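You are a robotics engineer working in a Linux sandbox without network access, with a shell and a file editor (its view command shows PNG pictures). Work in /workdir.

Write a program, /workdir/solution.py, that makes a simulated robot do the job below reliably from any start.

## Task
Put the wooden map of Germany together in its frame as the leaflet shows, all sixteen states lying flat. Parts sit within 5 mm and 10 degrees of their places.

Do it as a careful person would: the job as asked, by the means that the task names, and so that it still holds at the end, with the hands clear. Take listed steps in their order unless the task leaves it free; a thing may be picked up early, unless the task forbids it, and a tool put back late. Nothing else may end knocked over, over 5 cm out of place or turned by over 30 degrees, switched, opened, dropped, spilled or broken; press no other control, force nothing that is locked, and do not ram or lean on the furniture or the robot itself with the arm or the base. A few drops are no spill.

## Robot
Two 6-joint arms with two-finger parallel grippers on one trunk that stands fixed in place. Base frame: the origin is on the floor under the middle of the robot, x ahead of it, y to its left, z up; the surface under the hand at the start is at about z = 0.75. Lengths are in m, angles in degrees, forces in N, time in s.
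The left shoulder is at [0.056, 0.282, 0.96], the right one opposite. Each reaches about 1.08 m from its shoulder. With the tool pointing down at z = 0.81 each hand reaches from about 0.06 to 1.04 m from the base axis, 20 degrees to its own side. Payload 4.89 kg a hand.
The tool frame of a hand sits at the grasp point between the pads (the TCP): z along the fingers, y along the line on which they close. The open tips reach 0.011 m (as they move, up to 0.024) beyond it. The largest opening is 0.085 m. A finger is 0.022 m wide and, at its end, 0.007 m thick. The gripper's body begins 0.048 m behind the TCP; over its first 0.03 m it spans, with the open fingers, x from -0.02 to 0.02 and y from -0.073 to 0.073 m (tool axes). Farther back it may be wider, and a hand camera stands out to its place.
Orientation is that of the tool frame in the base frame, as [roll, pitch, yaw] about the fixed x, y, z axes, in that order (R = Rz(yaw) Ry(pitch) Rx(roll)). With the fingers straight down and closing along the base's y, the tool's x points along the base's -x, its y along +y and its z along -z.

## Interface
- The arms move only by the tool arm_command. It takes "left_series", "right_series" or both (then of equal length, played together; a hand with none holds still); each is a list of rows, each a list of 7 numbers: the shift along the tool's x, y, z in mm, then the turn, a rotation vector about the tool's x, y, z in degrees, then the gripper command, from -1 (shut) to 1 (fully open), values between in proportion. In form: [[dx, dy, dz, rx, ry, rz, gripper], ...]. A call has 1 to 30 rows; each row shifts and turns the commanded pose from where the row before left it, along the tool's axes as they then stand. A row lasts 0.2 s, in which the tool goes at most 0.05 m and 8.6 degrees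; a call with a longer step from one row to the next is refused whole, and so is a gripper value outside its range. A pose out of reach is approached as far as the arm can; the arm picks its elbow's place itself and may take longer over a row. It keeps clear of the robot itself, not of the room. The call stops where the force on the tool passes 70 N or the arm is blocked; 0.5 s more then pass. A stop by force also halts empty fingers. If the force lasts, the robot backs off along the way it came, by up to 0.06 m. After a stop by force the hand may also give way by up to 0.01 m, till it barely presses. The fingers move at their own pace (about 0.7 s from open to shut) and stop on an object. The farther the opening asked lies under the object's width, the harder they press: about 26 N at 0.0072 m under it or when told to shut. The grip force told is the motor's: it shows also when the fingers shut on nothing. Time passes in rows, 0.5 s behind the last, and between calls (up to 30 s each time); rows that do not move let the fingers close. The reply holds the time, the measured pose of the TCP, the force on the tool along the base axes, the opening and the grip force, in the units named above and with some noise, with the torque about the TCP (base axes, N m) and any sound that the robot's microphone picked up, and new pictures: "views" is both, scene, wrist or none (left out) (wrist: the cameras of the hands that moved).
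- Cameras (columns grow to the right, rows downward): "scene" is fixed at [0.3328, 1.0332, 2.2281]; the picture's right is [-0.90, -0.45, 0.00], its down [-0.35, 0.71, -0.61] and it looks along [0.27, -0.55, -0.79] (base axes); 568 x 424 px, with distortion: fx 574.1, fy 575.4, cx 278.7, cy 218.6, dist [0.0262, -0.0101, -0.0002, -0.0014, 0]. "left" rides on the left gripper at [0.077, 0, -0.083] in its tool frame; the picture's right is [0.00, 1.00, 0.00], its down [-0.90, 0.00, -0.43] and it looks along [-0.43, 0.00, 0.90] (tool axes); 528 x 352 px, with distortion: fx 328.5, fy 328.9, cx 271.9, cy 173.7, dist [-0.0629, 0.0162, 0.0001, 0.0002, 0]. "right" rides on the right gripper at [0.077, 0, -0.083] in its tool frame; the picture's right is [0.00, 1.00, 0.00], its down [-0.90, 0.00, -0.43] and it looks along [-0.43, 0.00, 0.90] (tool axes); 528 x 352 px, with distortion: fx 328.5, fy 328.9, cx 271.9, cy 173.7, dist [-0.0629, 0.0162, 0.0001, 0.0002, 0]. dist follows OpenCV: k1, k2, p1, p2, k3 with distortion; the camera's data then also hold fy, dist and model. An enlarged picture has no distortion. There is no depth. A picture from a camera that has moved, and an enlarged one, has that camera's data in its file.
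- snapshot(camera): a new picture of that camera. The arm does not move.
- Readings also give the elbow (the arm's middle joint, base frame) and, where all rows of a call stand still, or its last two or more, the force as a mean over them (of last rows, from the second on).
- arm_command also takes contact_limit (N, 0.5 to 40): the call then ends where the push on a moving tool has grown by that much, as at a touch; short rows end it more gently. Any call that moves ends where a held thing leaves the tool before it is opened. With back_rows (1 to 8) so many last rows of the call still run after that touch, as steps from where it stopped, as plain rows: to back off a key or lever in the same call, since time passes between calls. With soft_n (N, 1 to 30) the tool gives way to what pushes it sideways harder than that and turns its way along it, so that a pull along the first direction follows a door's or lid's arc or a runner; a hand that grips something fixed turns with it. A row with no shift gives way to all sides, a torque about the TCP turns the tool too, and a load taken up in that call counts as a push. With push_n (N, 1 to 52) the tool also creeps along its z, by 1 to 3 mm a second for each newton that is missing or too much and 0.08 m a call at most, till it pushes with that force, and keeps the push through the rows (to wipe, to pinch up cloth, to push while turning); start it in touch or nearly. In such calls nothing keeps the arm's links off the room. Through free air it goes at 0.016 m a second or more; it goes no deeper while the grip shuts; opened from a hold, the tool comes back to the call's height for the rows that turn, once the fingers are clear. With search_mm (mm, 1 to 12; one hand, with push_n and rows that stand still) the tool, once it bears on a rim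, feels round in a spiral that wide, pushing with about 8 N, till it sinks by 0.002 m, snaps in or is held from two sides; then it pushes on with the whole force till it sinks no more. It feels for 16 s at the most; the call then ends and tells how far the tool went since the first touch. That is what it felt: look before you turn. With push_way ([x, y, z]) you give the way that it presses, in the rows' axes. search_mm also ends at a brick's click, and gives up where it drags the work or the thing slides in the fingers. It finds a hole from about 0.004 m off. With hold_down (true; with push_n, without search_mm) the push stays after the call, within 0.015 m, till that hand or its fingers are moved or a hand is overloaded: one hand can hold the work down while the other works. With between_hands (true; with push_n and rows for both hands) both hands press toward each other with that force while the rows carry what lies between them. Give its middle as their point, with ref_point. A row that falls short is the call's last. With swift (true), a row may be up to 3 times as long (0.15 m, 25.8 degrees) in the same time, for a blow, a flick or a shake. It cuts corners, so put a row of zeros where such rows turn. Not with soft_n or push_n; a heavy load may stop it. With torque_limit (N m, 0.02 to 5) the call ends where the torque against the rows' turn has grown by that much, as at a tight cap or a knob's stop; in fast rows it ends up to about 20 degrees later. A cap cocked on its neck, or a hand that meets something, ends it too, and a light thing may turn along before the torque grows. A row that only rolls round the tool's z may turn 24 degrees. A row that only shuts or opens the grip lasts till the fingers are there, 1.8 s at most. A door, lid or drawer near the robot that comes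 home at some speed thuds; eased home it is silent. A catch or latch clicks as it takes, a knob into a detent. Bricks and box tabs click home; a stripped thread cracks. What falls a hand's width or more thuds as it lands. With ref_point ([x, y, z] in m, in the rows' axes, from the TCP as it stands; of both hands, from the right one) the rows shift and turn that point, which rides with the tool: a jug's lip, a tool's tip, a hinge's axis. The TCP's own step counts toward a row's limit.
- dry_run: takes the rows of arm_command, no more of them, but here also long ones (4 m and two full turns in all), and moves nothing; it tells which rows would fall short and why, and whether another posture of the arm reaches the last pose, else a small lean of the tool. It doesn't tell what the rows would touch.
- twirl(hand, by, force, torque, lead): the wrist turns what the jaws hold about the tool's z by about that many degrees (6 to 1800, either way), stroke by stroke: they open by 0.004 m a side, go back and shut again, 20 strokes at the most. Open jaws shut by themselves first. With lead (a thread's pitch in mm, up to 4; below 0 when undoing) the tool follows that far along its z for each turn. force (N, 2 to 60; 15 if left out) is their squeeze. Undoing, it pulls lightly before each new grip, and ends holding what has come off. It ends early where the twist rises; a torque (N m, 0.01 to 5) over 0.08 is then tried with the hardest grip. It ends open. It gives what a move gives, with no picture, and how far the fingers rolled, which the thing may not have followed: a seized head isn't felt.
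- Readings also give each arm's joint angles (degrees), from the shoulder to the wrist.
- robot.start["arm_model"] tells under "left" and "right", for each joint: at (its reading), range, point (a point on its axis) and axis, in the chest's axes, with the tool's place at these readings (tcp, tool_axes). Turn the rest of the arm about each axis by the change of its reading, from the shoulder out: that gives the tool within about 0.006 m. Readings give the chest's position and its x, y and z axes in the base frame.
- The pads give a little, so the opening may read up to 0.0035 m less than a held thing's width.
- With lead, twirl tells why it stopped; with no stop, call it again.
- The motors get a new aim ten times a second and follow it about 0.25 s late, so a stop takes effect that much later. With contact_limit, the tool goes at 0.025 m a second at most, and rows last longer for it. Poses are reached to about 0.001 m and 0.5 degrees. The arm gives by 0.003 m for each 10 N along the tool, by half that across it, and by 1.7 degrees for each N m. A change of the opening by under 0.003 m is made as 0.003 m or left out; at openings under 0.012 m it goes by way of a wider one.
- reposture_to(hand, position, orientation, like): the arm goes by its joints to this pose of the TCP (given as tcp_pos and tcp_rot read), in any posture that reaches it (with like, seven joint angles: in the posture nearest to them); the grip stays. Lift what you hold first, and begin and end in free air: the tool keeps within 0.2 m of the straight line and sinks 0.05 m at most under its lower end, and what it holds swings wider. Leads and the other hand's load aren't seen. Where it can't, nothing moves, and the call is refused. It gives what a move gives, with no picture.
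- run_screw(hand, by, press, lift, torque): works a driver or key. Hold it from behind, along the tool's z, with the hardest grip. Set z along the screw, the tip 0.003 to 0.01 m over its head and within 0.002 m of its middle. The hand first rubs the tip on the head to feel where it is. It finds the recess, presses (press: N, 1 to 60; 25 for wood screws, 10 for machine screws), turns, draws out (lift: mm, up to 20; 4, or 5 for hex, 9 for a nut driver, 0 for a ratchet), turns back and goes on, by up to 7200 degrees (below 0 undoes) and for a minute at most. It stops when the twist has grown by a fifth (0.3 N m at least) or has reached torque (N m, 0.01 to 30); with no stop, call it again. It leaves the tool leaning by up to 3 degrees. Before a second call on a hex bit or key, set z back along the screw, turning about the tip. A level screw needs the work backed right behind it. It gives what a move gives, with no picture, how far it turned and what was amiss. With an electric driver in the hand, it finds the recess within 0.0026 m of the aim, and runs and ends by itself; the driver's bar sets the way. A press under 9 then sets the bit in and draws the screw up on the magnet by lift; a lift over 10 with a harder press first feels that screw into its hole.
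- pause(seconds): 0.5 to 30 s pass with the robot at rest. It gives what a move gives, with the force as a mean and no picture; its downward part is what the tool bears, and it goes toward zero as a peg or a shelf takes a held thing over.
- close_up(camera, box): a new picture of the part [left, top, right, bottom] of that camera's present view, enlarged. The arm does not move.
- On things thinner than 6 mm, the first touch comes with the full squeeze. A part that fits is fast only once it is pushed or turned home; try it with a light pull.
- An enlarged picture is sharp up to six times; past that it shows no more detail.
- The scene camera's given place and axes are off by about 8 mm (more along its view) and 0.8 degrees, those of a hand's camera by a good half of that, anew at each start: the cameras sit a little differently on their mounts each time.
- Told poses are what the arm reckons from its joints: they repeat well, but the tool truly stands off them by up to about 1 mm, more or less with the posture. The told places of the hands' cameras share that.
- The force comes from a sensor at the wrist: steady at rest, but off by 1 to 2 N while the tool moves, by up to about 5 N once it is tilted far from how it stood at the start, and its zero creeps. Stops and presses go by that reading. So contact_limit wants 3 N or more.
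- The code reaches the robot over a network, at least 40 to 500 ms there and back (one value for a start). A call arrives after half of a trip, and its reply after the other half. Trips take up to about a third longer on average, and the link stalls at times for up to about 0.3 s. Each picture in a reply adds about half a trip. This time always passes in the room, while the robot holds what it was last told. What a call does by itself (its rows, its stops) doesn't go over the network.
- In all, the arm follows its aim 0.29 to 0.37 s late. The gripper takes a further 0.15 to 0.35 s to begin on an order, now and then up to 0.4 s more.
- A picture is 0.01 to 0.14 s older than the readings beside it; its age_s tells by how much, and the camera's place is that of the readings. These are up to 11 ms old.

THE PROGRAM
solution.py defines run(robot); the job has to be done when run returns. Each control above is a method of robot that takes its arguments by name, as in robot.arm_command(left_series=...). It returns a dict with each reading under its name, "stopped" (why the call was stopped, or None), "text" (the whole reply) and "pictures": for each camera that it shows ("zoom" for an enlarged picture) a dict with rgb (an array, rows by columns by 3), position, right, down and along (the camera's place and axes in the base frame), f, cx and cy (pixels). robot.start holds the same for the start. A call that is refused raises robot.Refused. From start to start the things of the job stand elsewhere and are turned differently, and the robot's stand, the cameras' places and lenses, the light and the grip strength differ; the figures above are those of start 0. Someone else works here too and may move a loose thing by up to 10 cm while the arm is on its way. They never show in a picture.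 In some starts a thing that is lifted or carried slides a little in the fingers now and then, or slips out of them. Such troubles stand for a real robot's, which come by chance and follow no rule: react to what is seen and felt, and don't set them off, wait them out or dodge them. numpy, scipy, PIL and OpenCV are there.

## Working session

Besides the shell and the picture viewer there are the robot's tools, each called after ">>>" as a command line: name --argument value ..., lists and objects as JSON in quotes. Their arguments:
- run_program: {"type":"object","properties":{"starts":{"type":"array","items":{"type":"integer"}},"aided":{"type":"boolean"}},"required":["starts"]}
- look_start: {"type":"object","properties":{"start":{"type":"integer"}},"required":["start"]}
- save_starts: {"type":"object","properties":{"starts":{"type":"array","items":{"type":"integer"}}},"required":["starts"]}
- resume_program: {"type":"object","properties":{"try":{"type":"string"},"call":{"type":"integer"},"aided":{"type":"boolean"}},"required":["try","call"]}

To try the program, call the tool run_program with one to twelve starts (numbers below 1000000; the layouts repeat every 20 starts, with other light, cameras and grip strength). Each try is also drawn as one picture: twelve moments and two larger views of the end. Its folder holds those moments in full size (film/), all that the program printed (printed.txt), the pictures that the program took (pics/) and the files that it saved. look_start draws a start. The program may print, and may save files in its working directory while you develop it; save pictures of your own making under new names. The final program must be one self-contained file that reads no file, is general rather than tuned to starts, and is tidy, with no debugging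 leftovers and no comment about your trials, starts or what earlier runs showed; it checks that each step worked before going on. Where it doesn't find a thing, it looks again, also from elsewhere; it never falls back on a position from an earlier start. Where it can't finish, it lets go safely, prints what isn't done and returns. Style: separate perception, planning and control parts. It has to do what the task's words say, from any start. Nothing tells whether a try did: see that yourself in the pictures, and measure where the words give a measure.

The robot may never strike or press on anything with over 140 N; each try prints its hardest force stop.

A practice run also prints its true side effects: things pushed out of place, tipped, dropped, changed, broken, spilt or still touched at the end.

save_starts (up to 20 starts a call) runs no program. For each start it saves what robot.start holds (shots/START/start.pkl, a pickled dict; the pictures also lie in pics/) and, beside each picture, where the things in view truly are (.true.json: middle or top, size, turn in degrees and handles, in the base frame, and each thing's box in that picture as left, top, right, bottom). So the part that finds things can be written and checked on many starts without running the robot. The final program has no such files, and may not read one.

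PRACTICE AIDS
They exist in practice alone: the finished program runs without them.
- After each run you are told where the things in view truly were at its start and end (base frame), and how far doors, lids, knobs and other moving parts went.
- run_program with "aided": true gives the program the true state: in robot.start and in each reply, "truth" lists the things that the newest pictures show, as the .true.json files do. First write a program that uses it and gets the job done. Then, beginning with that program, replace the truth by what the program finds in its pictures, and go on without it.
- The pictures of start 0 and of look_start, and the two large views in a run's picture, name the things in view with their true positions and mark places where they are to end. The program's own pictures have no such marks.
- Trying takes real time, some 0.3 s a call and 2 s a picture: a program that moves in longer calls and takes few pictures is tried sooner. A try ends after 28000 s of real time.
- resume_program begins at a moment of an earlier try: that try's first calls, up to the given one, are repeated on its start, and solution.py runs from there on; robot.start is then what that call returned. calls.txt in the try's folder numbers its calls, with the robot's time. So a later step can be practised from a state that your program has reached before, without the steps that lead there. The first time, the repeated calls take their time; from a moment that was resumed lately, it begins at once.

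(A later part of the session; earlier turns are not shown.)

```bash
cd /workdir && ls -la . parts dev && cat parts/1_model.py
```

```text
.:
total 100
drwxr-xr-x  9 agent agent 4096 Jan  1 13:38 .
drwxr-xr-x 22 root  root  4096 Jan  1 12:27 ..
-rw-r--r--  1 agent agent 5584 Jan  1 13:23 ba.py
drwxr-xr-x  2 agent agent 4096 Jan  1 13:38 dev
-rw-r--r--  1 agent agent  693 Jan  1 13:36 gen_model.py
-rw-r--r--  1 agent agent  652 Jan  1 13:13 mm.py
-rw-r--r--  1 agent agent  590 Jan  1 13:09 mont.py
-rw-r--r--  1 agent agent 1112 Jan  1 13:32 orth.py
drwxr-xr-x  2 agent agent 4096 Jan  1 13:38 parts
-rw-r--r--  1 agent agent 5790 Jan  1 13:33 pc.py
drwxr-xr-x  2 agent agent 4096 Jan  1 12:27 pics
-rw-r--r--  1 agent agent  956 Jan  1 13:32 reach.py
-rw-r--r--  1 agent agent  893 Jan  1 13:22 rect.py
drwxr-xr-x  6 agent agent 4096 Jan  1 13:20 runs
drwxr-xr-x 22 agent agent 4096 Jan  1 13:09 shots
-rw-r--r--  1 agent agent 3502 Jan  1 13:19 solution.py
-rw-r--r--  1 agent agent 1253 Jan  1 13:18 st.py
-rw-r--r--  1 agent agent  568 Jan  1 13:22 st2.py
drwxr-xr-x  3 agent agent 4096 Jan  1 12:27 start0
-rw-r--r--  1 agent agent  489 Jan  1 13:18 sv.py
-rw-r--r--  1 agent agent  457 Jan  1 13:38 t1.py
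-rw-r--r--  1 agent agent  796 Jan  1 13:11 tr.py
drwxr-xr-x  2 agent agent 4096 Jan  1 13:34 v

dev:
total 58004
drwxr-xr-x 2 agent agent     4096 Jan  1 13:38 .
drwxr-xr-x 9 agent agent     4096 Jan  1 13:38 ..
-rw-r--r-- 1 agent agent     7170 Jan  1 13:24 ba.pkl
-rw-r--r-- 1 agent agent     1701 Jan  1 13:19 base.py
-rw-r--r-- 1 agent agent     2770 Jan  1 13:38 dbg.py
-rw-r--r-- 1 agent agent 17107701 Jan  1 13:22 f0.pkl
-rw-r--r-- 1 agent agent  7603701 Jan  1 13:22 f1.pkl
-rw-r--r-- 1 agent agent  7603701 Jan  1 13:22 f2.pkl
-rw-r--r-- 1 agent agent 13517301 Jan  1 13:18 frame0.pkl
-rw-r--r-- 1 agent agent 13517301 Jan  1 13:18 frame1.pkl
-rw-r--r-- 1 agent agent     2588 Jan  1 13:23 graph.py
-rw-r--r-- 1 agent agent     1929 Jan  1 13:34 pc.pkl

parts:
total 48
drwxr-xr-x 2 agent agent  4096 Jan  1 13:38 .
drwxr-xr-x 9 agent agent  4096 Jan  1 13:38 ..
-rw-r--r-- 1 agent agent 13583 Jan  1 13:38 1_model.py
-rw-r--r-- 1 agent agent 21967 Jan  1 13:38 2_perception.py
"""Puts the wooden map of Germany together in its frame, in the order of the leaflet.

The hand cameras are calibrated on the frame's engraved borders. Each part is found by its outline and
colour, taken by its knob, measured in the fingers against the frame and its neighbours, lowered in
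small steps with an eye on the force, and checked once it is let go.

Sections: geometry, the puzzle, perception, planning, control, the job.
Lengths are in mm and poses are 4 x 4 matrices in the robot's base frame, unless said otherwise.
"""
from dataclasses import dataclass
from itertools import product

import cv2
import numpy as np
from scipy import ndimage
from scipy.optimize import least_squares, minimize
from scipy.spatial.transform import Rotation

# ======================================================================================================
# Geometry
# ======================================================================================================

inv = np.linalg.inv
norm = np.linalg.norm


def pose_of(position=(0, 0, 0), turn=(0, 0, 0)):
    """A pose from a position and a rotation vector in degrees."""
    pose = np.eye(4)
    pose[:3, :3] = Rotation.from_rotvec(np.array(turn, float), degrees=True).as_matrix()
    pose[:3, 3] = position
    return pose


def flat_pose(x=0.0, y=0.0, z=0.0, yaw=0.0):
    return pose_of((x, y, z), (0, 0, yaw))


def step_of(pose):
    """The six numbers of a pose: its position and its rotation vector in degrees."""
    return np.r_[pose[:3, 3], Rotation.from_matrix(pose[:3, :3]).as_rotvec(degrees=True)]


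def stepped(pose, step):
    """The pose after a step along and about its own axes."""
    return pose @ pose_of(step[:3], step[3:])


def shifted(pose, shift):
    return pose_of(shift) @ pose


def raised(pose, height):
    return shifted(pose, (0, 0, height))


def transform(pose, points):
    return np.asarray(points, float) @ pose[:3, :3].T + pose[:3, 3]


def yaw_of(pose):
    return np.degrees(np.arctan2(pose[1, 0], pose[0, 0]))


def lean_of(pose):
    """The angle between the pose's z axis and the z axis that it is told in."""
    return np.degrees(np.arccos(np.clip(pose[2, 2], -1, 1)))


def wrap(angle):
    return (angle + 180) % 360 - 180


def at_height(points, z):
    return np.c_[points, np.full(len(points), z, float)]


def circle(radius, count, centre=(0, 0)):
    """A regular polygon, clockwise."""
    angles = -2 * np.pi * np.arange(count) / count
    return np.asarray(centre) + radius * np.c_[np.cos(angles), np.sin(angles)]


def grown(polygon, distance):
    """A clockwise polygon with all its sides moved outward."""
    sides = np.roll(polygon, -1, axis=0) - polygon
    normals = np.c_[-sides[:, 1], sides[:, 0]] / norm(sides, axis=1)[:, None]
    before = np.roll(normals, 1, axis=0)
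    return polygon + distance * (normals + before) / (1 + (normals * before).sum(axis=1))[:, None]


def sides_of(polygon):
    return list(zip(polygon, np.roll(polygon, -1, axis=0)))


def dotted(segments, spacing, margin=1.0):
    """Points along line segments, off their ends, and the normals to their left."""
    points, normals = [], []
    for start, end in segments:
        length = norm(end - start)
        along = (end - start) / length
        free = max(length - 2 * margin, 0)
        count = max(1, round(free / spacing))
        for offset in (length - free) / 2 + free * (np.arange(count) + 0.5) / count:
            points.append(start + offset * along)
            normals.append((-along[1], along[0]))
    return np.array(points), np.array(normals)


def depth_in(polygon, points):
    """How far each point lies inside a polygon; negative outside."""
    contour = np.float32(polygon).reshape(-1, 1, 2)
    return np.array([cv2.pointPolygonTest(contour, (float(x), float(y)), True) for x, y in points])


def box_corners(*ranges):
    return np.array(list(product(*ranges)), float)


# ======================================================================================================
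# The puzzle
#
# Map coordinates: the origin is the middle of the frame's top face, x east, y north. A part's own
# coordinates have the same axes, with the origin in its underside, beneath the knob.
# ======================================================================================================

TABLE_HEIGHT = 750.0
FRAME_SIZE = (260.0, 330.0, 13.0)
RECESS_DEPTH = 5.0
PLATE_THICKNESS = 6.0
PART_HEIGHT = 24.0
KNOB_RADIUS = 6.0
PEG_RADIUS = 9.0
HOLE_RADIUS = 10.0
HALF_GAP = 0.5

# Corners of the borders; the first OUTER_CORNERS of them run clockwise round the country.
OUTER_CORNERS = 69
CORNERS = np.array([
    (-46.08, 149.99), (-23.93, 148.07), (-11.51, 142.16), (-7.78, 131.07), (14.57, 130.24), (9.73, 112.49),
    (24.75, 112.47), (30.92, 120.39), (41.07, 122.40), (50.99, 132.98), (65.76, 131.05), (72.00, 140.41),
    (80.60, 130.28), (78.13, 120.02), (93.12, 111.30), (98.08, 88.13), (91.81, 69.90), (103.81, 57.99),
    (106.05, 37.51), (105.54, 18.51), (113.75, 5.85), (108.09, -9.76), (96.63, -6.04), (75.86, -17.64),
    (62.32, -26.64), (45.77, -35.53), (50.76, -45.42), (49.51, -55.25), (60.62, -68.97), (84.07, -92.21),
    (57.80, -117.49), (64.46, -141.32), (43.40, -135.08), (15.97, -146.10), (1.01, -140.97),
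    (-6.37, -149.99), (-20.08, -140.19), (-41.32, -133.46), (-51.23, -138.98), (-71.59, -139.40),
    (-71.13, -118.53), (-64.87, -97.85), (-55.48, -84.09), (-76.15, -78.94), (-84.93, -81.30),
    (-94.81, -77.75), (-101.78, -60.85), (-98.54, -50.48), (-107.97, -40.23), (-101.52, -30.40),
    (-110.54, -13.71), (-113.50, -2.78), (-106.02, 12.71), (-111.67, 27.63), (-92.37, 31.58),
    (-85.39, 45.01), (-93.03, 57.23), (-84.85, 61.23), (-81.12, 85.01), (-85.62, 90.07), (-79.89, 101.87),
    (-61.25, 102.66), (-55.03, 94.78), (-48.27, 98.70), (-46.25, 109.33), (-38.77, 110.58),
    (-40.03, 122.30), (-45.65, 127.53), (-38.29, 134.99), (-26.90, 106.68), (3.48, 89.44), (12.17, 100.80),
    (20.83, 78.78), (45.78, 89.13), (68.13, 83.81), (83.18, 94.81), (28.45, 76.15), (43.18, 69.14),
    (45.80, 39.54), (65.86, 31.49), (65.83, 22.15), (68.17, 12.50), (84.61, 10.44), (90.28, 16.82),
    (43.20, 17.88), (44.47, -0.83), (40.86, -5.16), (24.56, 0.78), (23.50, 11.13), (12.19, 12.52),
    (5.51, 20.88), (2.84, 35.51), (13.84, 41.48), (8.53, 69.11), (-13.11, 11.17), (-21.47, 11.17),
    (-25.79, 21.21), (-25.78, 29.48), (-33.77, 39.48), (-35.16, 54.53), (-50.00, 53.13), (-50.94, 42.07),
    (-61.86, 39.54), (-69.81, 53.21), (-43.80, 10.49), (-48.82, -1.84), (-58.12, -15.80), (-66.15, -7.18),
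    (-78.30, -16.09), (-91.33, -28.57), (-58.84, -31.58), (-65.83, -40.12), (-53.80, -43.44),
    (-50.80, -60.15), (-49.14, -71.35), (-40.14, -66.46), (-33.82, -60.18), (-36.46, -39.43),
    (-23.91, -35.55), (-10.16, -22.82), (-13.80, -15.81), (-6.50, 0.81), (5.86, -33.47), (18.53, -32.42),
    (22.22, -25.82), (36.50, -26.81), (44.33, -18.99), (53.24, -7.15), (-20.25, -52.16), (-8.87, -62.95),
    (-0.16, -94.09), (-11.44, -106.46), (-8.48, -132.18), (-84.84, -55.11), (-76.87, -61.08),
    (-11.48, 95.47), (-40.14, 78.14), (73.15, 55.16),
])

# The border of each state as runs of corners, the place of its knob, and the colour of its paint.
STATES = {
    "Schleswig-Holstein": ("0-5 71-70 135 69 65-68", (-22.8, 130.0), (45, 85, 150)),
    "Mecklenburg": ("5-15 75-72 70-71", (57.0, 109.7), (190, 155, 45)),
    "Brandenburg": ("15-19 83-76 72-75", (86.2, 29.7), (160, 50, 45)),
    "Saxony": ("19-25 125-127 85-84 80-83", (68.2, -3.3), (35, 110, 110)),
    "Bavaria": ("25-36 132-128 116-119 122-125", (23.5, -78.7), (100, 145, 190)),
    "Baden-Wuerttemberg": ("36-42 114-113 115-116 128-132", (-33.9, -91.1), (195, 185, 160)),
    "Rhineland-Palatinate": ("42-43 134-133 46-49 109-106 110-114", (-82.5, -38.1), (115, 70, 50)),
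    "Saarland": ("43-46 133-134", (-87.4, -68.1), (105, 105, 108)),
    "North Rhine-Westphalia": ("49-55 103-96 104-109", (-69.9, 19.6), (190, 100, 45)),
    "Lower Saxony": ("55-65 69 135 70 72 76 93-90 94-103", (-12.0, 55.5), (60, 115, 65)),
    "Saxony-Anhalt": ("76-80 84-93", (30.9, 27.7), (105, 70, 145)),
    "Thuringia": ("90-85 127-122 119-121 94", (8.6, -8.7), (190, 120, 140)),
    "Hesse": ("96-94 121-115 113-110 106-104", (-32.8, -11.5), (180, 150, 110)),
}
# The city states are round pegs: the corner at the middle of each one's hole, and its colour.
CITIES = {
    "Berlin": (137, (195, 195, 198)),
    "Bremen": (136, (35, 35, 38)),
    "Hamburg": (135, (135, 35, 35)),
}
FRAME_COLOUR = (150, 110, 75)
KNOB_COLOUR = (180, 145, 110)

# The leaflet's steps after the frame: the north, the south, the cities.
LEAFLET_STEPS = (
    ("North Rhine-Westphalia", "Saxony-Anhalt", "Brandenburg", "Lower Saxony", "Mecklenburg",
     "Schleswig-Holstein"),
    ("Bavaria", "Baden-Wuerttemberg", "Saarland", "Rhineland-Palatinate", "Hesse", "Thuringia", "Saxony"),
    ("Berlin", "Bremen", "Hamburg"),
)

LINE, BRINK, FOOT, KNOB = range(4)  # an engraved line; a wall's upper edge; its lower edge; a knob's top


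@dataclass
class Shape:
    """What a camera can see of a rigid thing, in the thing's own coordinates."""
    name: str
    outline: np.ndarray   # of its top face, clockwise
    holes: list
    top: float            # height of the top face
    colour: np.ndarray
    points: np.ndarray    # dots on its edges
    outward: np.ndarray   # for each dot, the way off the face
    kind: np.ndarray
    wall: np.ndarray      # for each dot, the way to the other edge of its wall, along z
    home: np.ndarray = None   # a part's place in map coordinates
    is_peg: bool = False

    @property
    def radius(self):
        return norm(self.outline, axis=1).max()

    @property
    def is_small(self):
        return self.radius < 20


def edge_arrays(groups):
    """Joins groups (points, normals, z, kind, wall) into the last four arrays of a Shape."""
    return (np.vstack([at_height(points, z) for points, _, z, _, _ in groups]),
            np.vstack([at_height(normals, 0) for _, normals, _, _, _ in groups]),
            np.concatenate([np.full(len(points), kind) for points, _, _, kind, _ in groups]),
            np.concatenate([np.full(len(points), wall, float) for points, _, _, _, wall in groups]))


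def border_of(state):
    corners = []
    for span in STATES[state][0].split():
        first, _, last = span.partition("-")
        first, last = int(first), int(last or first)
        corners += range(first, last + 1) if last >= first else range(first, last - 1, -1)
    return corners


def city_holes():
    return [circle(HOLE_RADIUS, 12, CORNERS[corner]) for corner, _ in CITIES.values()]


def round_edge(radius, count):
    return circle(radius, count), circle(1.0, count)


def state_shape(name):
    _, knob, colour = STATES[name]
    outline = grown(CORNERS[border_of(name)], -HALF_GAP) - knob
    holes = [hole - knob for hole in city_holes() if depth_in(outline, hole - knob).max() > 0]
    spacing = 0.7 if norm(outline, axis=1).max() < 20 else 1.3
    points, normals = dotted(sides_of(outline), spacing)
    for hole in holes:
        kept = depth_in(hole, points) < -1
        hole_points, hole_normals = dotted(sides_of(hole[::-1]), spacing)
        cut = depth_in(outline, hole_points) > 1
        points = np.vstack([points[kept], hole_points[cut]])
        normals = np.vstack([normals[kept], hole_normals[cut]])
    edges = edge_arrays([(points, normals, PLATE_THICKNESS, BRINK, -PLATE_THICKNESS),
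                         (*round_edge(KNOB_RADIUS - 0.3, 32), PART_HEIGHT - 0.7, KNOB, -15)])
    return Shape(name, outline, holes, PLATE_THICKNESS, np.array(colour, float), *edges,
                 home=flat_pose(*knob, -RECESS_DEPTH))


def peg_shape(name):
    corner, colour = CITIES[name]
    edges = edge_arrays([(*round_edge(PEG_RADIUS, 72), PLATE_THICKNESS, BRINK, -PLATE_THICKNESS),
                         (*round_edge(PEG_RADIUS, 72), 0, FOOT, PLATE_THICKNESS),
                         (*round_edge(KNOB_RADIUS - 0.2, 48), PART_HEIGHT - 0.3, KNOB, -15)])
    return Shape(name, circle(PEG_RADIUS, 24), [], PLATE_THICKNESS, np.array(colour, float), *edges,
                 home=flat_pose(*CORNERS[corner], -RECESS_DEPTH), is_peg=True)


def frame_shape():
    width, length, height = FRAME_SIZE
    outline = np.array([(-1, 1), (1, 1), (1, -1), (-1, -1)]) * (width / 2, length / 2)
    recess = grown(CORNERS[:OUTER_CORNERS], HALF_GAP)
    sides = {side for state in STATES for side in sides_of(border_of(state))}
    shared = [(CORNERS[a], CORNERS[b]) for a, b in sorted(sides) if a < b and (b, a) in sides]
    lines, normals = dotted(shared, 2.0, margin=1.5)
    kept = depth_in(recess, lines) > 6
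    for hole in city_holes():
        kept &= depth_in(hole, lines) < -1.5
    rings = dotted([side for hole in city_holes() for side in sides_of(hole)], 2.0)
    line_height = 0.2 - RECESS_DEPTH
    edges = edge_arrays([(lines[kept], normals[kept], line_height, LINE, 0),
                         (*rings, line_height, LINE, 0),
                         (*dotted(sides_of(recess[::-1]), 1.6), 0, BRINK, -RECESS_DEPTH),
                         (*dotted(sides_of(outline), 3.0, margin=3), 0, BRINK, -height)])
    return Shape("frame", outline, [recess], 0.0, np.array(FRAME_COLOUR, float), *edges)


FRAME = frame_shape()
PARTS = {name: state_shape(name) if name in STATES else peg_shape(name)
         for step in LEAFLET_STEPS for name in step}

# The gripper in its tool frame, with the fingers nearly shut.
FINGER_TIP = 24.7
FINGER_HALF_WIDTH = 11.0
FINGER_THICKNESS = 7.0
POINTING_DOWN = pose_of(turn=(0, 180, 0))
```

```bash
cd /workdir && cat parts/2_perception.py
```

```text
# ======================================================================================================
# Perception
# ======================================================================================================

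def camera_pose(picture):
    """The camera's pose as the robot tells it."""
    axes = np.column_stack([picture["right"], picture["down"], picture["along"]])
    pose = pose_of(np.array(picture["position"]) * 1000)
    pose[:3, :3] = Rotation.from_matrix(axes).as_matrix()
    return pose


def finger_blocks(opening):
    """Boxes in the tool frame that enclose the fingers."""
    blocks = []
    for side in (-1, 1):
        for half_width, inner, outer, back, front in ((11.5, -0.5, 8, -15, 25.5), (12, 5, 15, -25, 15),
                                                      (15, -1, 26, -50, -8), (19, 10, 48, -50, -22)):
            blocks.append(box_corners((-half_width, half_width),
                                      (side * (opening / 2 + inner), side * (opening / 2 + outer)),
                                      (back, front)))
    return blocks


def knob_block(bottom=PLATE_THICKNESS):
    ring = circle(KNOB_RADIUS + 0.3, 12)
    return np.vstack([at_height(ring, bottom), at_height(ring, PART_HEIGHT)])


class View:
    """An undistorted picture from a hand's camera, with the camera's calibrated pose."""

    def __init__(self, picture, correction, tool, opening):
        self.rgb = np.float32(picture["rgb"])
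        self.told_pose = camera_pose(picture)
        self.pose = self.told_pose @ correction
        self.tool = tool
        self.focal = picture["f"]
        self.centre = np.array([picture["cx"], picture["cy"]]) - 0.5
        self.fingers = self.blank()
        for block in finger_blocks(opening):
            self.paint_hull(self.fingers, transform(tool, block))

    def blank(self):
        return np.zeros(self.rgb.shape[:2], np.uint8)

    def project(self, points):
        local = transform(inv(self.pose), points)
        return local[..., :2] / np.maximum(local[..., 2:], 1) * self.focal + self.centre

    def pixels_per_mm(self, point):
        return self.focal / max(transform(inv(self.pose), point)[2], 30)

    def paint_hull(self, mask, points):
        pixels = np.clip(self.project(points), -2e4, 2e4)
        cv2.fillConvexPoly(mask, cv2.convexHull(np.int32(np.round(pixels))), 1)

    def paint_plate(self, mask, shape, pose):
        for z in np.linspace(0, shape.top, 4):
            layer = self.blank()
            for polygon, value in [(shape.outline, 1)] + [(hole, 0) for hole in shape.holes]:
                pixels = np.clip(self.project(transform(pose, at_height(polygon, z))), -2e4, 2e4)
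                cv2.fillPoly(layer, [np.int32(np.round(pixels))], value)
            mask |= layer

    def sample(self, pixels):
        """The colours at a two-dimensional array of pixel places."""
        return cv2.remap(self.rgb, np.float32(pixels), None, cv2.INTER_LINEAR, borderMode=cv2.BORDER_REPLICATE)

    def shows(self, pixels, covered, margin=0):
        """Which pixels lie in the picture and off the covered area."""
        size = np.array(covered.shape[::-1])
        inside = ((pixels >= margin) & (pixels <= size - 1 - margin)).all(axis=-1)
        whole = np.clip(np.round(pixels), 0, size - 1).astype(int)
        return inside & (covered[whole[..., 1], whole[..., 0]] == 0)


# ---- Fitting shapes to the edges in a picture ----------------------------------------------------------

class Body:
    """A shape at a supposed pose, with how far that may be off along and about its axes (mm, degrees)."""

    def __init__(self, shape, pose, slack, parent=None, held=False):
        self.shape = shape
        self.supposed = pose       # relative to the parent, if there is one
        self.local = pose
        self.slack = np.array(slack, float)
        self.parent = parent
        self.held = held
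        self.swell = 0.0           # blur and glow move all edges in or out by a fraction of a pixel
        self.seen = 0              # the number of its edge dots in view
        self.support = 0.0         # the share of those that lie on an edge in the picture

    @property
    def pose(self):
        return self.parent.pose @ self.local if self.parent else self.local

    def agrees(self, support=0.6, seen=25):
        return self.seen >= seen and self.support >= support


def widened(mask, pixels):
    size = 2 * int(round(pixels)) + 1
    return cv2.dilate(mask, cv2.getStructuringElement(cv2.MORPH_ELLIPSE, (size, size)))


class Cover:
    """What hides what: the fingers hide all, a held part all else, knobs the plates, plates the lines."""

    def __init__(self, view, bodies):
        held, knobs, plates = view.blank(), view.blank(), view.blank()
        for body in bodies:
            if body.shape is not FRAME:
                view.paint_hull(knobs, transform(body.pose, knob_block()))
                view.paint_plate(held if body.held else plates, body.shape, body.pose)
        self.view = view
        self.of_knobs = widened(view.fingers, 3)
        self.of_held_knob = self.of_knobs
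        self.of_plates = self.of_knobs | widened(knobs | held, 3)
        self.of_lines = self.of_plates | widened(plates, 4)

    def over(self, body, kind):
        if kind == LINE:
            return self.of_lines
        if kind == KNOB:
            return self.of_knobs
        if body.held:
            knob = self.view.blank()
            self.view.paint_hull(knob, transform(body.pose, knob_block()))
            return self.of_knobs | widened(knob, 2)
        return self.of_plates


class EdgeMatch:
    """A body's visible edge dots, each paired with the best edge in the picture across it."""

    def __init__(self, view, body, cover, reach):
        shape, pose = body.shape, body.pose
        pixels = view.project(transform(pose, shape.points))
        tangents = np.cross(shape.outward, (0, 0, 1))
        along = view.project(transform(pose, shape.points + 0.1 * tangents)) - pixels
        along /= np.maximum(norm(along, axis=1), 1e-9)[:, None]
        across = np.c_[-along[:, 1], along[:, 0]]
        off_face = view.project(transform(pose, shape.points + 0.1 * shape.outward)) - pixels
        across *= np.sign((across * off_face).sum(axis=1))[:, None]
        wall_ends = shape.points + np.outer(shape.wall, (0, 0, 1))
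        wall = ((view.project(transform(pose, wall_ends)) - pixels) * across).sum(axis=1)

        visible = np.zeros(len(pixels), bool)
        for kind in np.unique(shape.kind):
            chosen = shape.kind == kind
            visible[chosen] = view.shows(pixels[chosen], cover.over(body, kind), margin=4)
        visible &= (shape.kind != FOOT) | (wall < -3)
        self.body, self.view = body, view
        self.points, self.kind = shape.points[visible], shape.kind[visible]
        self.across, self.wall = across[visible], wall[visible]
        self.scale = view.pixels_per_mm(transform(pose, self.points.mean(axis=0))) if visible.any() else 1.0
        self.reach = max(1.5, reach * self.scale)
        self.targets, self.weights = pixels[visible], np.zeros(visible.sum())
        if visible.any():
            self.search(along[visible])

    def search(self, along):
        """Moves each target to the likeliest edge: a dark line, or where the face's own colour ends."""
        extent = 2 * int(np.ceil(self.reach + 4))
        offsets = np.arange(-extent, extent + 1) / 2
        grid = self.targets[:, None] + offsets[None, :, None] * self.across[:, None]
        profiles = sum(self.view.sample(grid + side * along[:, None]) for side in (-1.2, 0, 1.2)) / 3
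        smooth = ndimage.gaussian_filter1d(profiles, 1.5, axis=1)
        level = norm(smooth, axis=2).max(axis=1, keepdims=True) + 30
        slope = np.gradient(smooth, axis=1) * 2
        strength = norm(slope, axis=2) / level
        is_line = self.kind == LINE
        curve = np.gradient(slope[is_line].sum(axis=2), axis=1) * 2
        strength[is_line] = np.maximum(curve, 0) / level[is_line] / np.sqrt(3)

        face = smooth[:, :4].mean(axis=1, keepdims=True)
        unlike_face = norm(np.roll(smooth, 5, axis=1) - face, axis=2) / (norm(face, axis=2) + 30)
        first = np.where((self.kind == BRINK)[:, None], 0.15 + np.exp(-(unlike_face / 0.15) ** 2), 1)
        peaks = ((strength >= np.roll(strength, 1, axis=1)) & (strength > np.roll(strength, -1, axis=1))
                 & (np.abs(offsets) <= self.reach) & (strength > 0.012))
        score = peaks * first * strength / (strength + 0.06) * np.exp(-0.7 * (offsets / self.reach) ** 2)

        rows, best = np.arange(len(score)), np.clip(score.argmax(axis=1), 1, len(offsets) - 2)
        before, peak, after = (strength[rows, best + k] for k in (-1, 0, 1))
        fraction = np.clip(0.5 * (before - after) / np.minimum(before - 2 * peak + after, -1e-9), -1, 1)
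        self.targets = self.targets + (offsets[best] + fraction / 2)[:, None] * self.across
        self.weights = (score.max(axis=1) > 0) * (peak / (peak + 0.03)) ** 2
        self.weights *= np.where((self.wall > 0.2) & (self.wall < 2.5), 0.4, 1)
        self.weights *= np.where(self.kind == KNOB, 0.4, 1)

    def misses(self):
        """How far, in pixels, each edge in the picture lies outside its dot."""
        pixels = self.view.project(transform(self.body.pose, self.points))
        return ((self.targets - pixels) * self.across).sum(axis=1) - self.body.swell * (self.kind != LINE)

    def slopes(self, pose):
        """How far each dot moves across its edge per step along and about the axes of a pose."""
        points = transform(self.body.pose, self.points)
        x, y, z = transform(inv(self.view.pose), points).T
        du, dv = self.across.T
        in_camera = np.c_[du, dv, -(du * x + dv * y) / z] * (self.view.focal / z)[:, None]
        pull = in_camera @ self.view.pose[:3, :3].T @ pose[:3, :3]
        return np.c_[pull, np.radians(np.cross(transform(inv(pose), points), pull))]

    def on_edge(self):
        return (self.weights > 0.03) & (np.abs(self.misses()) < max(0.8, 0.25 * self.scale))


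def adjust(bodies, matches):
    """One robust Gauss-Newton step for the poses of all bodies."""
    edge_noise, swell_slack = 0.5, 0.25
    first = {id(body): 7 * index for index, body in enumerate(bodies)}
    normal, pull = np.zeros((7 * len(bodies),) * 2), np.zeros(7 * len(bodies))
    for body in bodies:
        own = first[id(body)] + np.arange(7)
        off = np.r_[step_of(inv(body.supposed) @ body.local), body.swell]
        slack = np.r_[body.slack, swell_slack]
        stiffness = 1 / (slack ** 2 + off ** 2 / 6)
        normal[own, own] += stiffness
        pull[own] -= stiffness * off
    for match in matches:
        body, misses = match.body, match.misses()
        columns = list(first[id(body)] + np.arange(7))
        slopes = np.c_[match.slopes(body.pose), match.kind != LINE]
        if body.parent:
            columns += list(first[id(body.parent)] + np.arange(6))
            slopes = np.c_[slopes, match.slopes(body.parent.pose)]
        weights = match.weights / (1 + (misses / (match.reach / 3)) ** 2) ** 2 / edge_noise ** 2
        normal[np.ix_(columns, columns)] += slopes.T @ (slopes * weights[:, None])
        pull[columns] += slopes.T @ (weights * misses)
    steps = np.linalg.solve(normal, pull).reshape(-1, 7)
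    for body, step in zip(bodies, steps):
        body.local = stepped(body.local, step[:6])
        body.swell += step[6]


def fit(views, bodies, reaches=(2.5, 1.5, 0.8, 0.4), others=()):
    """Moves the bodies onto the edges in the views, looking less far (mm) for edges in each round."""
    for reach in reaches:
        covers = [Cover(view, [*bodies, *others]) for view in views]
        matches = [EdgeMatch(cover.view, body, cover, reach) for cover in covers for body in bodies]
        for _ in range(4):
            adjust(bodies, matches)
    for body in bodies:
        on_edge = np.concatenate([match.on_edge() for match in matches if match.body is body])
        body.seen, body.support = len(on_edge), on_edge.sum() / max(len(on_edge), 1)


# ---- Searching a picture for a shape -------------------------------------------------------------------

def colour_likeness(rgb, colour):
    """From 1 to 0: how well colours pass for a paint, under light of unknown strength and a slight cast."""
    ratio = np.log(rgb + 12) - np.log(colour + 12)
    brightness = ratio.mean(axis=-1)
    tint = norm(ratio - brightness[..., None], axis=-1)
    vividness = np.std(np.log(colour + 12))
    return np.exp(-(tint / (0.17 + 0.55 * vividness)) ** 2 - (brightness / 0.75) ** 2)


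class Overhead:
    """A view redrawn as if seen from straight above, true to scale at one height."""
    DIRECTIONS = 8

    def __init__(self, view, low, high, z, cell):
        self.low, self.cell = low, cell
        xs, ys = (np.arange(a, b, cell / 2) - cell / 4 for a, b in zip(low, high))
        fine = np.stack(np.broadcast_arrays(xs[None, :len(xs) // 2 * 2], ys[:len(ys) // 2 * 2, None], z), -1)
        pixels = view.project(fine)
        rgb = view.sample(pixels)
        self.rgb = cv2.resize(rgb, None, fx=0.5, fy=0.5, interpolation=cv2.INTER_AREA)
        self.shown = view.shows(pixels[::2, ::2], widened(view.fingers, 3), margin=1)
        self.edges = self.edge_maps(rgb)

    def edge_maps(self, fine_rgb):
        """For each direction of an edge's normal, from 0 to 1: how clearly such an edge passes by."""
        smooth = np.log(cv2.GaussianBlur(fine_rgb, (0, 0), 1.0) + 20)
        dx, dy = (cv2.Sobel(smooth, cv2.CV_32F, *order) / 4 for order in ((1, 0), (0, 1)))
        cosine, sine = (dx * dx - dy * dy).sum(axis=2), (2 * dx * dy).sum(axis=2)
        power = np.hypot(cosine, sine) + 1e-9
        strength = power / (power + 0.12 ** 2)
        maps = []
        for angle in 2 * np.pi * np.arange(self.DIRECTIONS) / self.DIRECTIONS:
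            aligned = np.maximum((cosine * np.cos(angle) + sine * np.sin(angle)) / power, 0)
            spread = cv2.dilate(np.float32(strength * aligned ** 2), np.ones((3, 3), np.uint8))
            coarse = cv2.resize(spread, None, fx=0.5, fy=0.5, interpolation=cv2.INTER_AREA)
            maps.append(np.where(self.shown, coarse, 0.25))
        return np.float32(maps)

    def likeness(self, colour):
        return np.float32(np.where(self.shown, colour_likeness(self.rgb, np.array(colour, float)), 0.3))

    def mean_around(self, values, radius):
        size = 2 * int(radius / self.cell) + 1
        return cv2.blur(values * self.shown, (size, size))

    def place_of(self, cells):
        rows, columns = np.divmod(cells, self.shown.shape[1])
        return self.low + np.c_[columns, rows] * self.cell

    def gather(self, maps, cells, offsets, layers=0):
        """For each cell, the mean of the maps at some offsets (mm) from it."""
        height, width = self.shown.shape
        columns, rows = np.round(offsets / self.cell).astype(int).T
        index = cells[:, None] + (layers * height * width + rows * width + columns)
        return maps.take(index, mode="wrap").mean(axis=1)

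    def edge_score(self, cells, points, normals):
        angles = np.arctan2(normals[:, 1], normals[:, 0])
        layers = np.round(angles / np.pi * self.DIRECTIONS).astype(int) % self.DIRECTIONS
        return self.gather(self.edges, cells, points, layers)


class Search:
    """Finds likely poses of shapes that lie flat, in one view, on a surface at about a known height."""

    def __init__(self, view, surface, cell=1.5, distance=480):
        height, width = view.fingers.shape
        rays = np.c_[(box_corners((0, width), (0, height)) - view.centre) / view.focal, np.ones(4)]
        rays = rays @ view.pose[:3, :3].T
        eye = view.pose[:3, 3]
        spread = rays[:, :2] * ((eye[2] - surface) / np.maximum(-rays[:, 2], 0.05))[:, None]
        spread = np.clip(spread, -distance, distance)
        low, high = eye[:2] + spread.min(axis=0) - 60, eye[:2] + spread.max(axis=0) + 60
        self.view, self.surface = view, surface
        self.plates = Overhead(view, low, high, surface + PLATE_THICKNESS, cell)
        self.knobs = Overhead(view, low, high, surface + PART_HEIGHT - 1, cell)

    def promising_cells(self, shape, paint):
        """Cells worth a closer look, and what the top of a knob at each of them counts."""
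        plates, knobs = self.plates, self.knobs
        if shape is FRAME:
            promise = plates.mean_around(paint, 140)
            return np.flatnonzero(promise > 0.7 * promise.max()), 0
        top = knobs.likeness(shape.colour if shape.is_peg else KNOB_COLOUR)
        if shape.is_small:
            cells = np.flatnonzero(knobs.mean_around(top, 4.5) > 0.2)
        else:
            cells = np.flatnonzero(plates.mean_around(paint, 16) > 0.2)
        knob_score = (knobs.edge_score(cells, *round_edge(KNOB_RADIUS, 16))
                      + knobs.gather(top, cells, circle(4.2, 8)))
        if shape.is_small:
            best = np.argsort(-knob_score)[:1500]
            return cells[best], 0.7 * knob_score[best]
        return cells, 0.15 * knob_score

    def poses(self, shape, allowed=None, count=3):
        """The likeliest poses, best first; allowed tells for an array of places which may be taken."""
        plates = self.plates
        paint = plates.likeness(shape.colour)
        cells, knob_score = self.promising_cells(shape, paint)
        knob_score = knob_score + np.zeros(len(cells))
        if allowed is not None:
            kept = allowed(plates.place_of(cells))
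            cells, knob_score = cells[kept], knob_score[kept]
        if len(cells) == 0:
            return []
        dots = np.flatnonzero(shape.kind == BRINK)
        dots = dots[::max(1, len(dots) // (120 if shape is FRAME else 50))]
        turns = 1 if shape.is_peg else int(2 * np.pi * shape.radius / (1.8 * plates.cell))
        best, best_yaw = np.full(len(cells), -1.0), np.zeros(len(cells))
        for yaw in np.arange(turns) * 360 / turns:
            turn = flat_pose(yaw=yaw)[:2, :2].T
            points, normals = shape.points[dots, :2] @ turn, shape.outward[dots, :2] @ turn
            score = (plates.edge_score(cells, points, normals)
                     + 0.6 * plates.gather(paint, cells, (points - 1.3 * plates.cell * normals)[::2])
                     - 0.3 * plates.gather(paint, cells, (points + 2.5 * plates.cell * normals)[::2]))
            best_yaw = np.where(score > best, yaw, best_yaw)
            best = np.maximum(score, best)
        best += knob_score

        places, found = plates.place_of(cells), []
        z = self.surface + PLATE_THICKNESS - shape.top
        while len(found) < count and best.max() > 0.55:
            top = best.argmax()
            found.append(flat_pose(*places[top], z, best_yaw[top]))
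            best[norm(places - places[top], axis=1) < 5] = -1
        return found


def face_colour(view, body):
    """The colour that the view shows where the body's paint should be."""
    shape = body.shape
    if shape.is_peg:
        points = np.vstack([at_height(circle(4.8, 24), PART_HEIGHT), at_height(circle(7.6, 24), shape.top)])
    else:
        points = (shape.points - 2.0 * shape.outward)[shape.kind == BRINK]
    pixels = view.project(transform(body.pose, points))
    pixels = pixels[view.shows(pixels, view.fingers)]
    return np.median(view.sample(pixels[None])[0], axis=0) if len(pixels) else np.zeros(3)


def knob_colour(view, body):
    pixels = view.project(transform(body.pose, at_height(circle(3.0, 12), PART_HEIGHT)))
    return np.median(view.sample(pixels[None])[0], axis=0)


def credibility(view, body):
    """From 0 to 1: how well the edges and colours in a view bear out a fitted part."""
    shape = body.shape
    colours = colour_likeness(face_colour(view, body), shape.colour)
    if shape.is_small and not shape.is_peg:
        colours = min(colours, colour_likeness(knob_colour(view, body), np.array(KNOB_COLOUR, float)))
    in_view = min(1.0, body.seen / (0.45 * len(shape.points)))
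    return body.support * in_view * min(1.0, colours / 0.35)


LYING_SLACK = (5, 5, 2.5, 0.5, 0.5, 6)


def find_part(search, shape, allowed=None):
    """The part as it lies in a searched view and its credibility, or None and 0."""
    best = None, 0.0
    for pose in search.poses(shape, allowed):
        body = Body(shape, pose, LYING_SLACK)
        fit([search.view], [body])
        best = max(best, (body, credibility(search.view, body)), key=lambda pair: pair[1])
        if best[1] > 0.85:
            break
    return best


def find_frame(view, parts_in_frame=()):
    """The frame, wherever it lies in the view, or None."""
    search = Search(view, TABLE_HEIGHT + FRAME_SIZE[2] - PLATE_THICKNESS, cell=4.0)
    for pose in search.poses(FRAME):
        frame = Body(FRAME, pose, (8, 8, 8, 1, 1, 2))
        covering = [Body(PARTS[name], PARTS[name].home, np.ones(6), parent=frame) for name in parts_in_frame]
        fit([view], [frame], reaches=(9, 7, 5, 3, 2, 1, 0.5), others=covering)
        if frame.agrees(seen=250):
            return frame
    return None


def calibrate(sightings, frame_guess):
    """The correction to a camera's told pose, and the frame's pose, that explain views of the frame.

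    Each sighting is the camera's told pose and the frame's pose as seen from the camera.
    """
    level = flat_pose(*frame_guess[:2, 3], TABLE_HEIGHT + FRAME_SIZE[2], yaw_of(frame_guess))
    arm_error = np.array([0.5, 0.5, 0.5, 0.12, 0.12, 0.12])
    slack = np.array([7, 7, 7, 1, 1, 1, 50, 50, 1.5, 0.1, 0.1, 10])

    def misses(x):
        correction, frame = stepped(np.eye(4), x[:6]), stepped(level, x[6:])
        each = [step_of(inv(told @ correction) @ frame @ inv(seen)) / arm_error for told, seen in sightings]
        return np.concatenate([*each, x / slack])

    x = least_squares(misses, np.zeros(12), loss="soft_l1", f_scale=2).x
    return stepped(np.eye(4), x[:6]), stepped(level, x[6:])
```

```bash
cd /workdir && cat dev/dbg.py dev/base.py t1.py mm.py
```

```text
import numpy as np,cv2,pickle,json,types,sys
def load(parts=('1_model','2_perception')):
    import glob
    src=''.join(open(f).read() for f in sorted(glob.glob('/workdir/parts/*.py')) if parts is None or f.split('/')[-1][:-3] in parts)
    m=types.ModuleType('S'); sys.modules['S']=m; open('/tmp/S.py','w').write(src); exec(compile(src,'/tmp/S.py','exec'),m.__dict__); return m
def overlay(S,view,bodies,up=2,others=()):
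    o=cv2.resize(view.rgb.clip(0,255).astype('u1'),None,fx=up,fy=up,interpolation=cv2.INTER_CUBIC)
    cs,_=cv2.findContours(view.fingers,cv2.RETR_LIST,cv2.CHAIN_APPROX_SIMPLE); cv2.drawContours(o,[c*up for c in cs],-1,(255,0,255),1)
    cover=S.Cover(view,[*bodies,*others])
    for b in bodies:
        m=S.EdgeMatch(view,b,cover,0.4); px=view.project(S.transform(b.pose,m.points)); ok=m.on_edge()
        for p,k in zip(px,ok):
            x,y=np.round((p+0.5)*up-0.5).astype(int); o[y:y+1+(not k),x:x+1+(not k)]=(0,255,0) if k else (255,0,0)
    return o
def mont(ims,cols,path):
    h=max(i.shape[0] for i in ims); w=max(i.shape[1] for i in ims)
    ims=[np.pad(i,((0,h-i.shape[0]),(0,w-i.shape[1]),(0,0))) for i in ims]
    while len(ims)%cols: ims.append(np.zeros_like(ims[0]))
    cv2.imwrite(path,np.vstack([np.hstack(ims[i:i+cols]) for i in range(0,len(ims),cols)])[:,:,::-1])
TN={'Bavaria':'bavaria piece','Lower Saxony':'lower saxony piece','North Rhine-Westphalia':'north rhine-westphalia piece','Baden-Wuerttemberg':'baden-wuerttemberg piece','Brandenburg':'brandenburg piece','Mecklenburg':'mecklenburg piece','Saxony-Anhalt':'saxony-anhalt piece','Hesse':'hesse piece','Rhineland-Palatinate':'rhineland-palatinate piece','Saxony':'saxony piece','Thuringia':'thuringia piece','Schleswig-Holstein':'schleswig-holstein piece','Saarland':'saarland piece','Hamburg':'hamburg peg','Bremen':'bremen peg'}
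def true_pose(S,name,t):
    sh=S.PARTS[name]; c=(sh.outline.max(0)+sh.outline.min(0))/2
    return S.flat_pose(t['centre'][0]*1000,t['centre'][1]*1000,t['foot_top_z'][0]*1000,t['yaw'])@S.flat_pose(-c[0],-c[1])
def start_view(S,s,side):
    d=pickle.load(open(f'/workdir/shots/{s}/start.pkl','rb')); p=dict(d['pictures'][side])
    K=np.array([[p['f'],0,p['cx']],[0,p['fy'],p['cy']],[0,0,1]]); K2=K.copy(); K2[1,1]=p['f']
    p['rgb']=cv2.undistort(p['rgb'],K,np.array(p['dist']),None,K2)
    tool=S.pose_of(np.array(d[side+'_tcp_pos'])*1000); tool[:3,:3]=S.Rotation.from_euler('xyz',d[side+'_tcp_rot'],degrees=True).as_matrix()
    v=S.View(p,np.eye(4),tool,85); v.fingers|=S.widened((p['rgb'].max(2)<30).astype('u1')*(np.arange(352)[:,None]>215).astype('u1'),1)*0
    T={}
    for c in('scene','left','right'):
        for t in json.load(open(f'/workdir/shots/{s}/pics/000_{c}.true.json'))['things']: T[t['name']]=t
    return v,T
import numpy as np, pickle, time
from scipy.spatial.transform import Rotation as Rot

CAM=np.array([0.077,0,-0.083])
def rot_of(rpy): return Rot.from_euler('xyz', rpy, degrees=True).as_matrix()
def down(yaw, tilt=0):
    return (Rot.from_euler('z', yaw, degrees=True)*Rot.from_euler('xyz',[180,0,180],degrees=True)*Rot.from_euler('y',tilt,degrees=True)).as_matrix()
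class Arm:
    def __init__(s, robot, side):
        s.robot=robot; s.side=side; s.grip=1.0; s.read(robot.start)
        s.cp=s.p.copy(); s.cR=s.R.copy()
    def read(s,r):
        s.r=r; s.p=np.array(r[s.side+'_tcp_pos']); s.R=rot_of(r[s.side+'_tcp_rot'])
    def rows(s,p,R,step=45,turn=8):
        p0=s.cp; R0=s.cR
        d=np.array(p)-p0; w=Rot.from_matrix(R0.T@R).as_rotvec()
        n=int(max(1,np.ceil(np.linalg.norm(d)*1000/step),np.ceil(np.degrees(np.linalg.norm(w))/turn)))
        rows=[];Rc=R0
        for i in range(n):
            rows.append([*(Rc.T@d*1000/n),*np.degrees(w/n),s.grip]); Rc=Rc@Rot.from_rotvec(w/n).as_matrix()
        return [[float(x) for x in r] for r in rows]
    def go(s,p,R,step=45,turn=8,**k):
        rows=s.rows(p,R,step,turn)
        while rows:
            r=s.robot.arm_command(**{s.side+'_series':rows[:30]},**k); rows=rows[30:]
        s.read(r); s.cp=np.array(p,float); s.cR=R
        s.show(r)
        if r['stopped'] or np.linalg.norm(s.p-p)>0.004: s.cp=s.p.copy(); s.cR=s.R.copy()
        return r
    def show(s,r):
        s.read(r)
        print(s.side,'goal',np.round(s.cp,4),'err mm',np.round((s.p-s.cp)*1000,2),'rot',np.round(np.degrees(Rot.from_matrix(s.cR.T@s.R).as_rotvec()),2),'F',r[s.side+'_force'],'op',r[s.side+'_opening'],r[s.side+'_grasp_force'],r['stopped'],r['time'])
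import sys,time; sys.path.insert(0,'dev')
from dbg import *
S=load(); ims=[]
for s in range(20):
    v,T=start_view(S,s,'left'); t=time.time(); f=S.find_frame(v); tf=T['map frame']
    print(s,round(time.time()-t,1),None if f is None else (f.seen,round(f.support,2),(f.pose[:3,3]-np.array(tf['centre'])*1000-[0,0,6]).round(1),round(S.yaw_of(f.pose)-tf['yaw'],1),round(f.swell,2)))
    if f and len(ims)<4: ims.append(overlay(S,v,[f]))
mont(ims,2,'v/a.png')
import sys,cv2,numpy as np
# usage: mm.py out cols scale files...
out=sys.argv[1]; cols=int(sys.argv[2]); sc=float(sys.argv[3])
ims=[cv2.imread(f) for f in sys.argv[4:]]
ims=[cv2.resize(i,None,fx=sc,fy=sc,interpolation=cv2.INTER_CUBIC if sc>1 else cv2.INTER_AREA) for i in ims]
h=max(i.shape[0] for i in ims); w=max(i.shape[1] for i in ims)
for i,f in zip(ims,sys.argv[4:]): cv2.putText(i,f.split('/')[-1][:-4],(3,14),0,0.5,(0,255,255),1)
ims=[np.pad(i,((0,h-i.shape[0]),(0,w-i.shape[1]),(0,0))) for i in ims]
while len(ims)%cols: ims.append(np.zeros_like(ims[0]))
cv2.imwrite(out,np.vstack([np.hstack(ims[i:i+cols]) for i in range(0,len(ims),cols)]))
```

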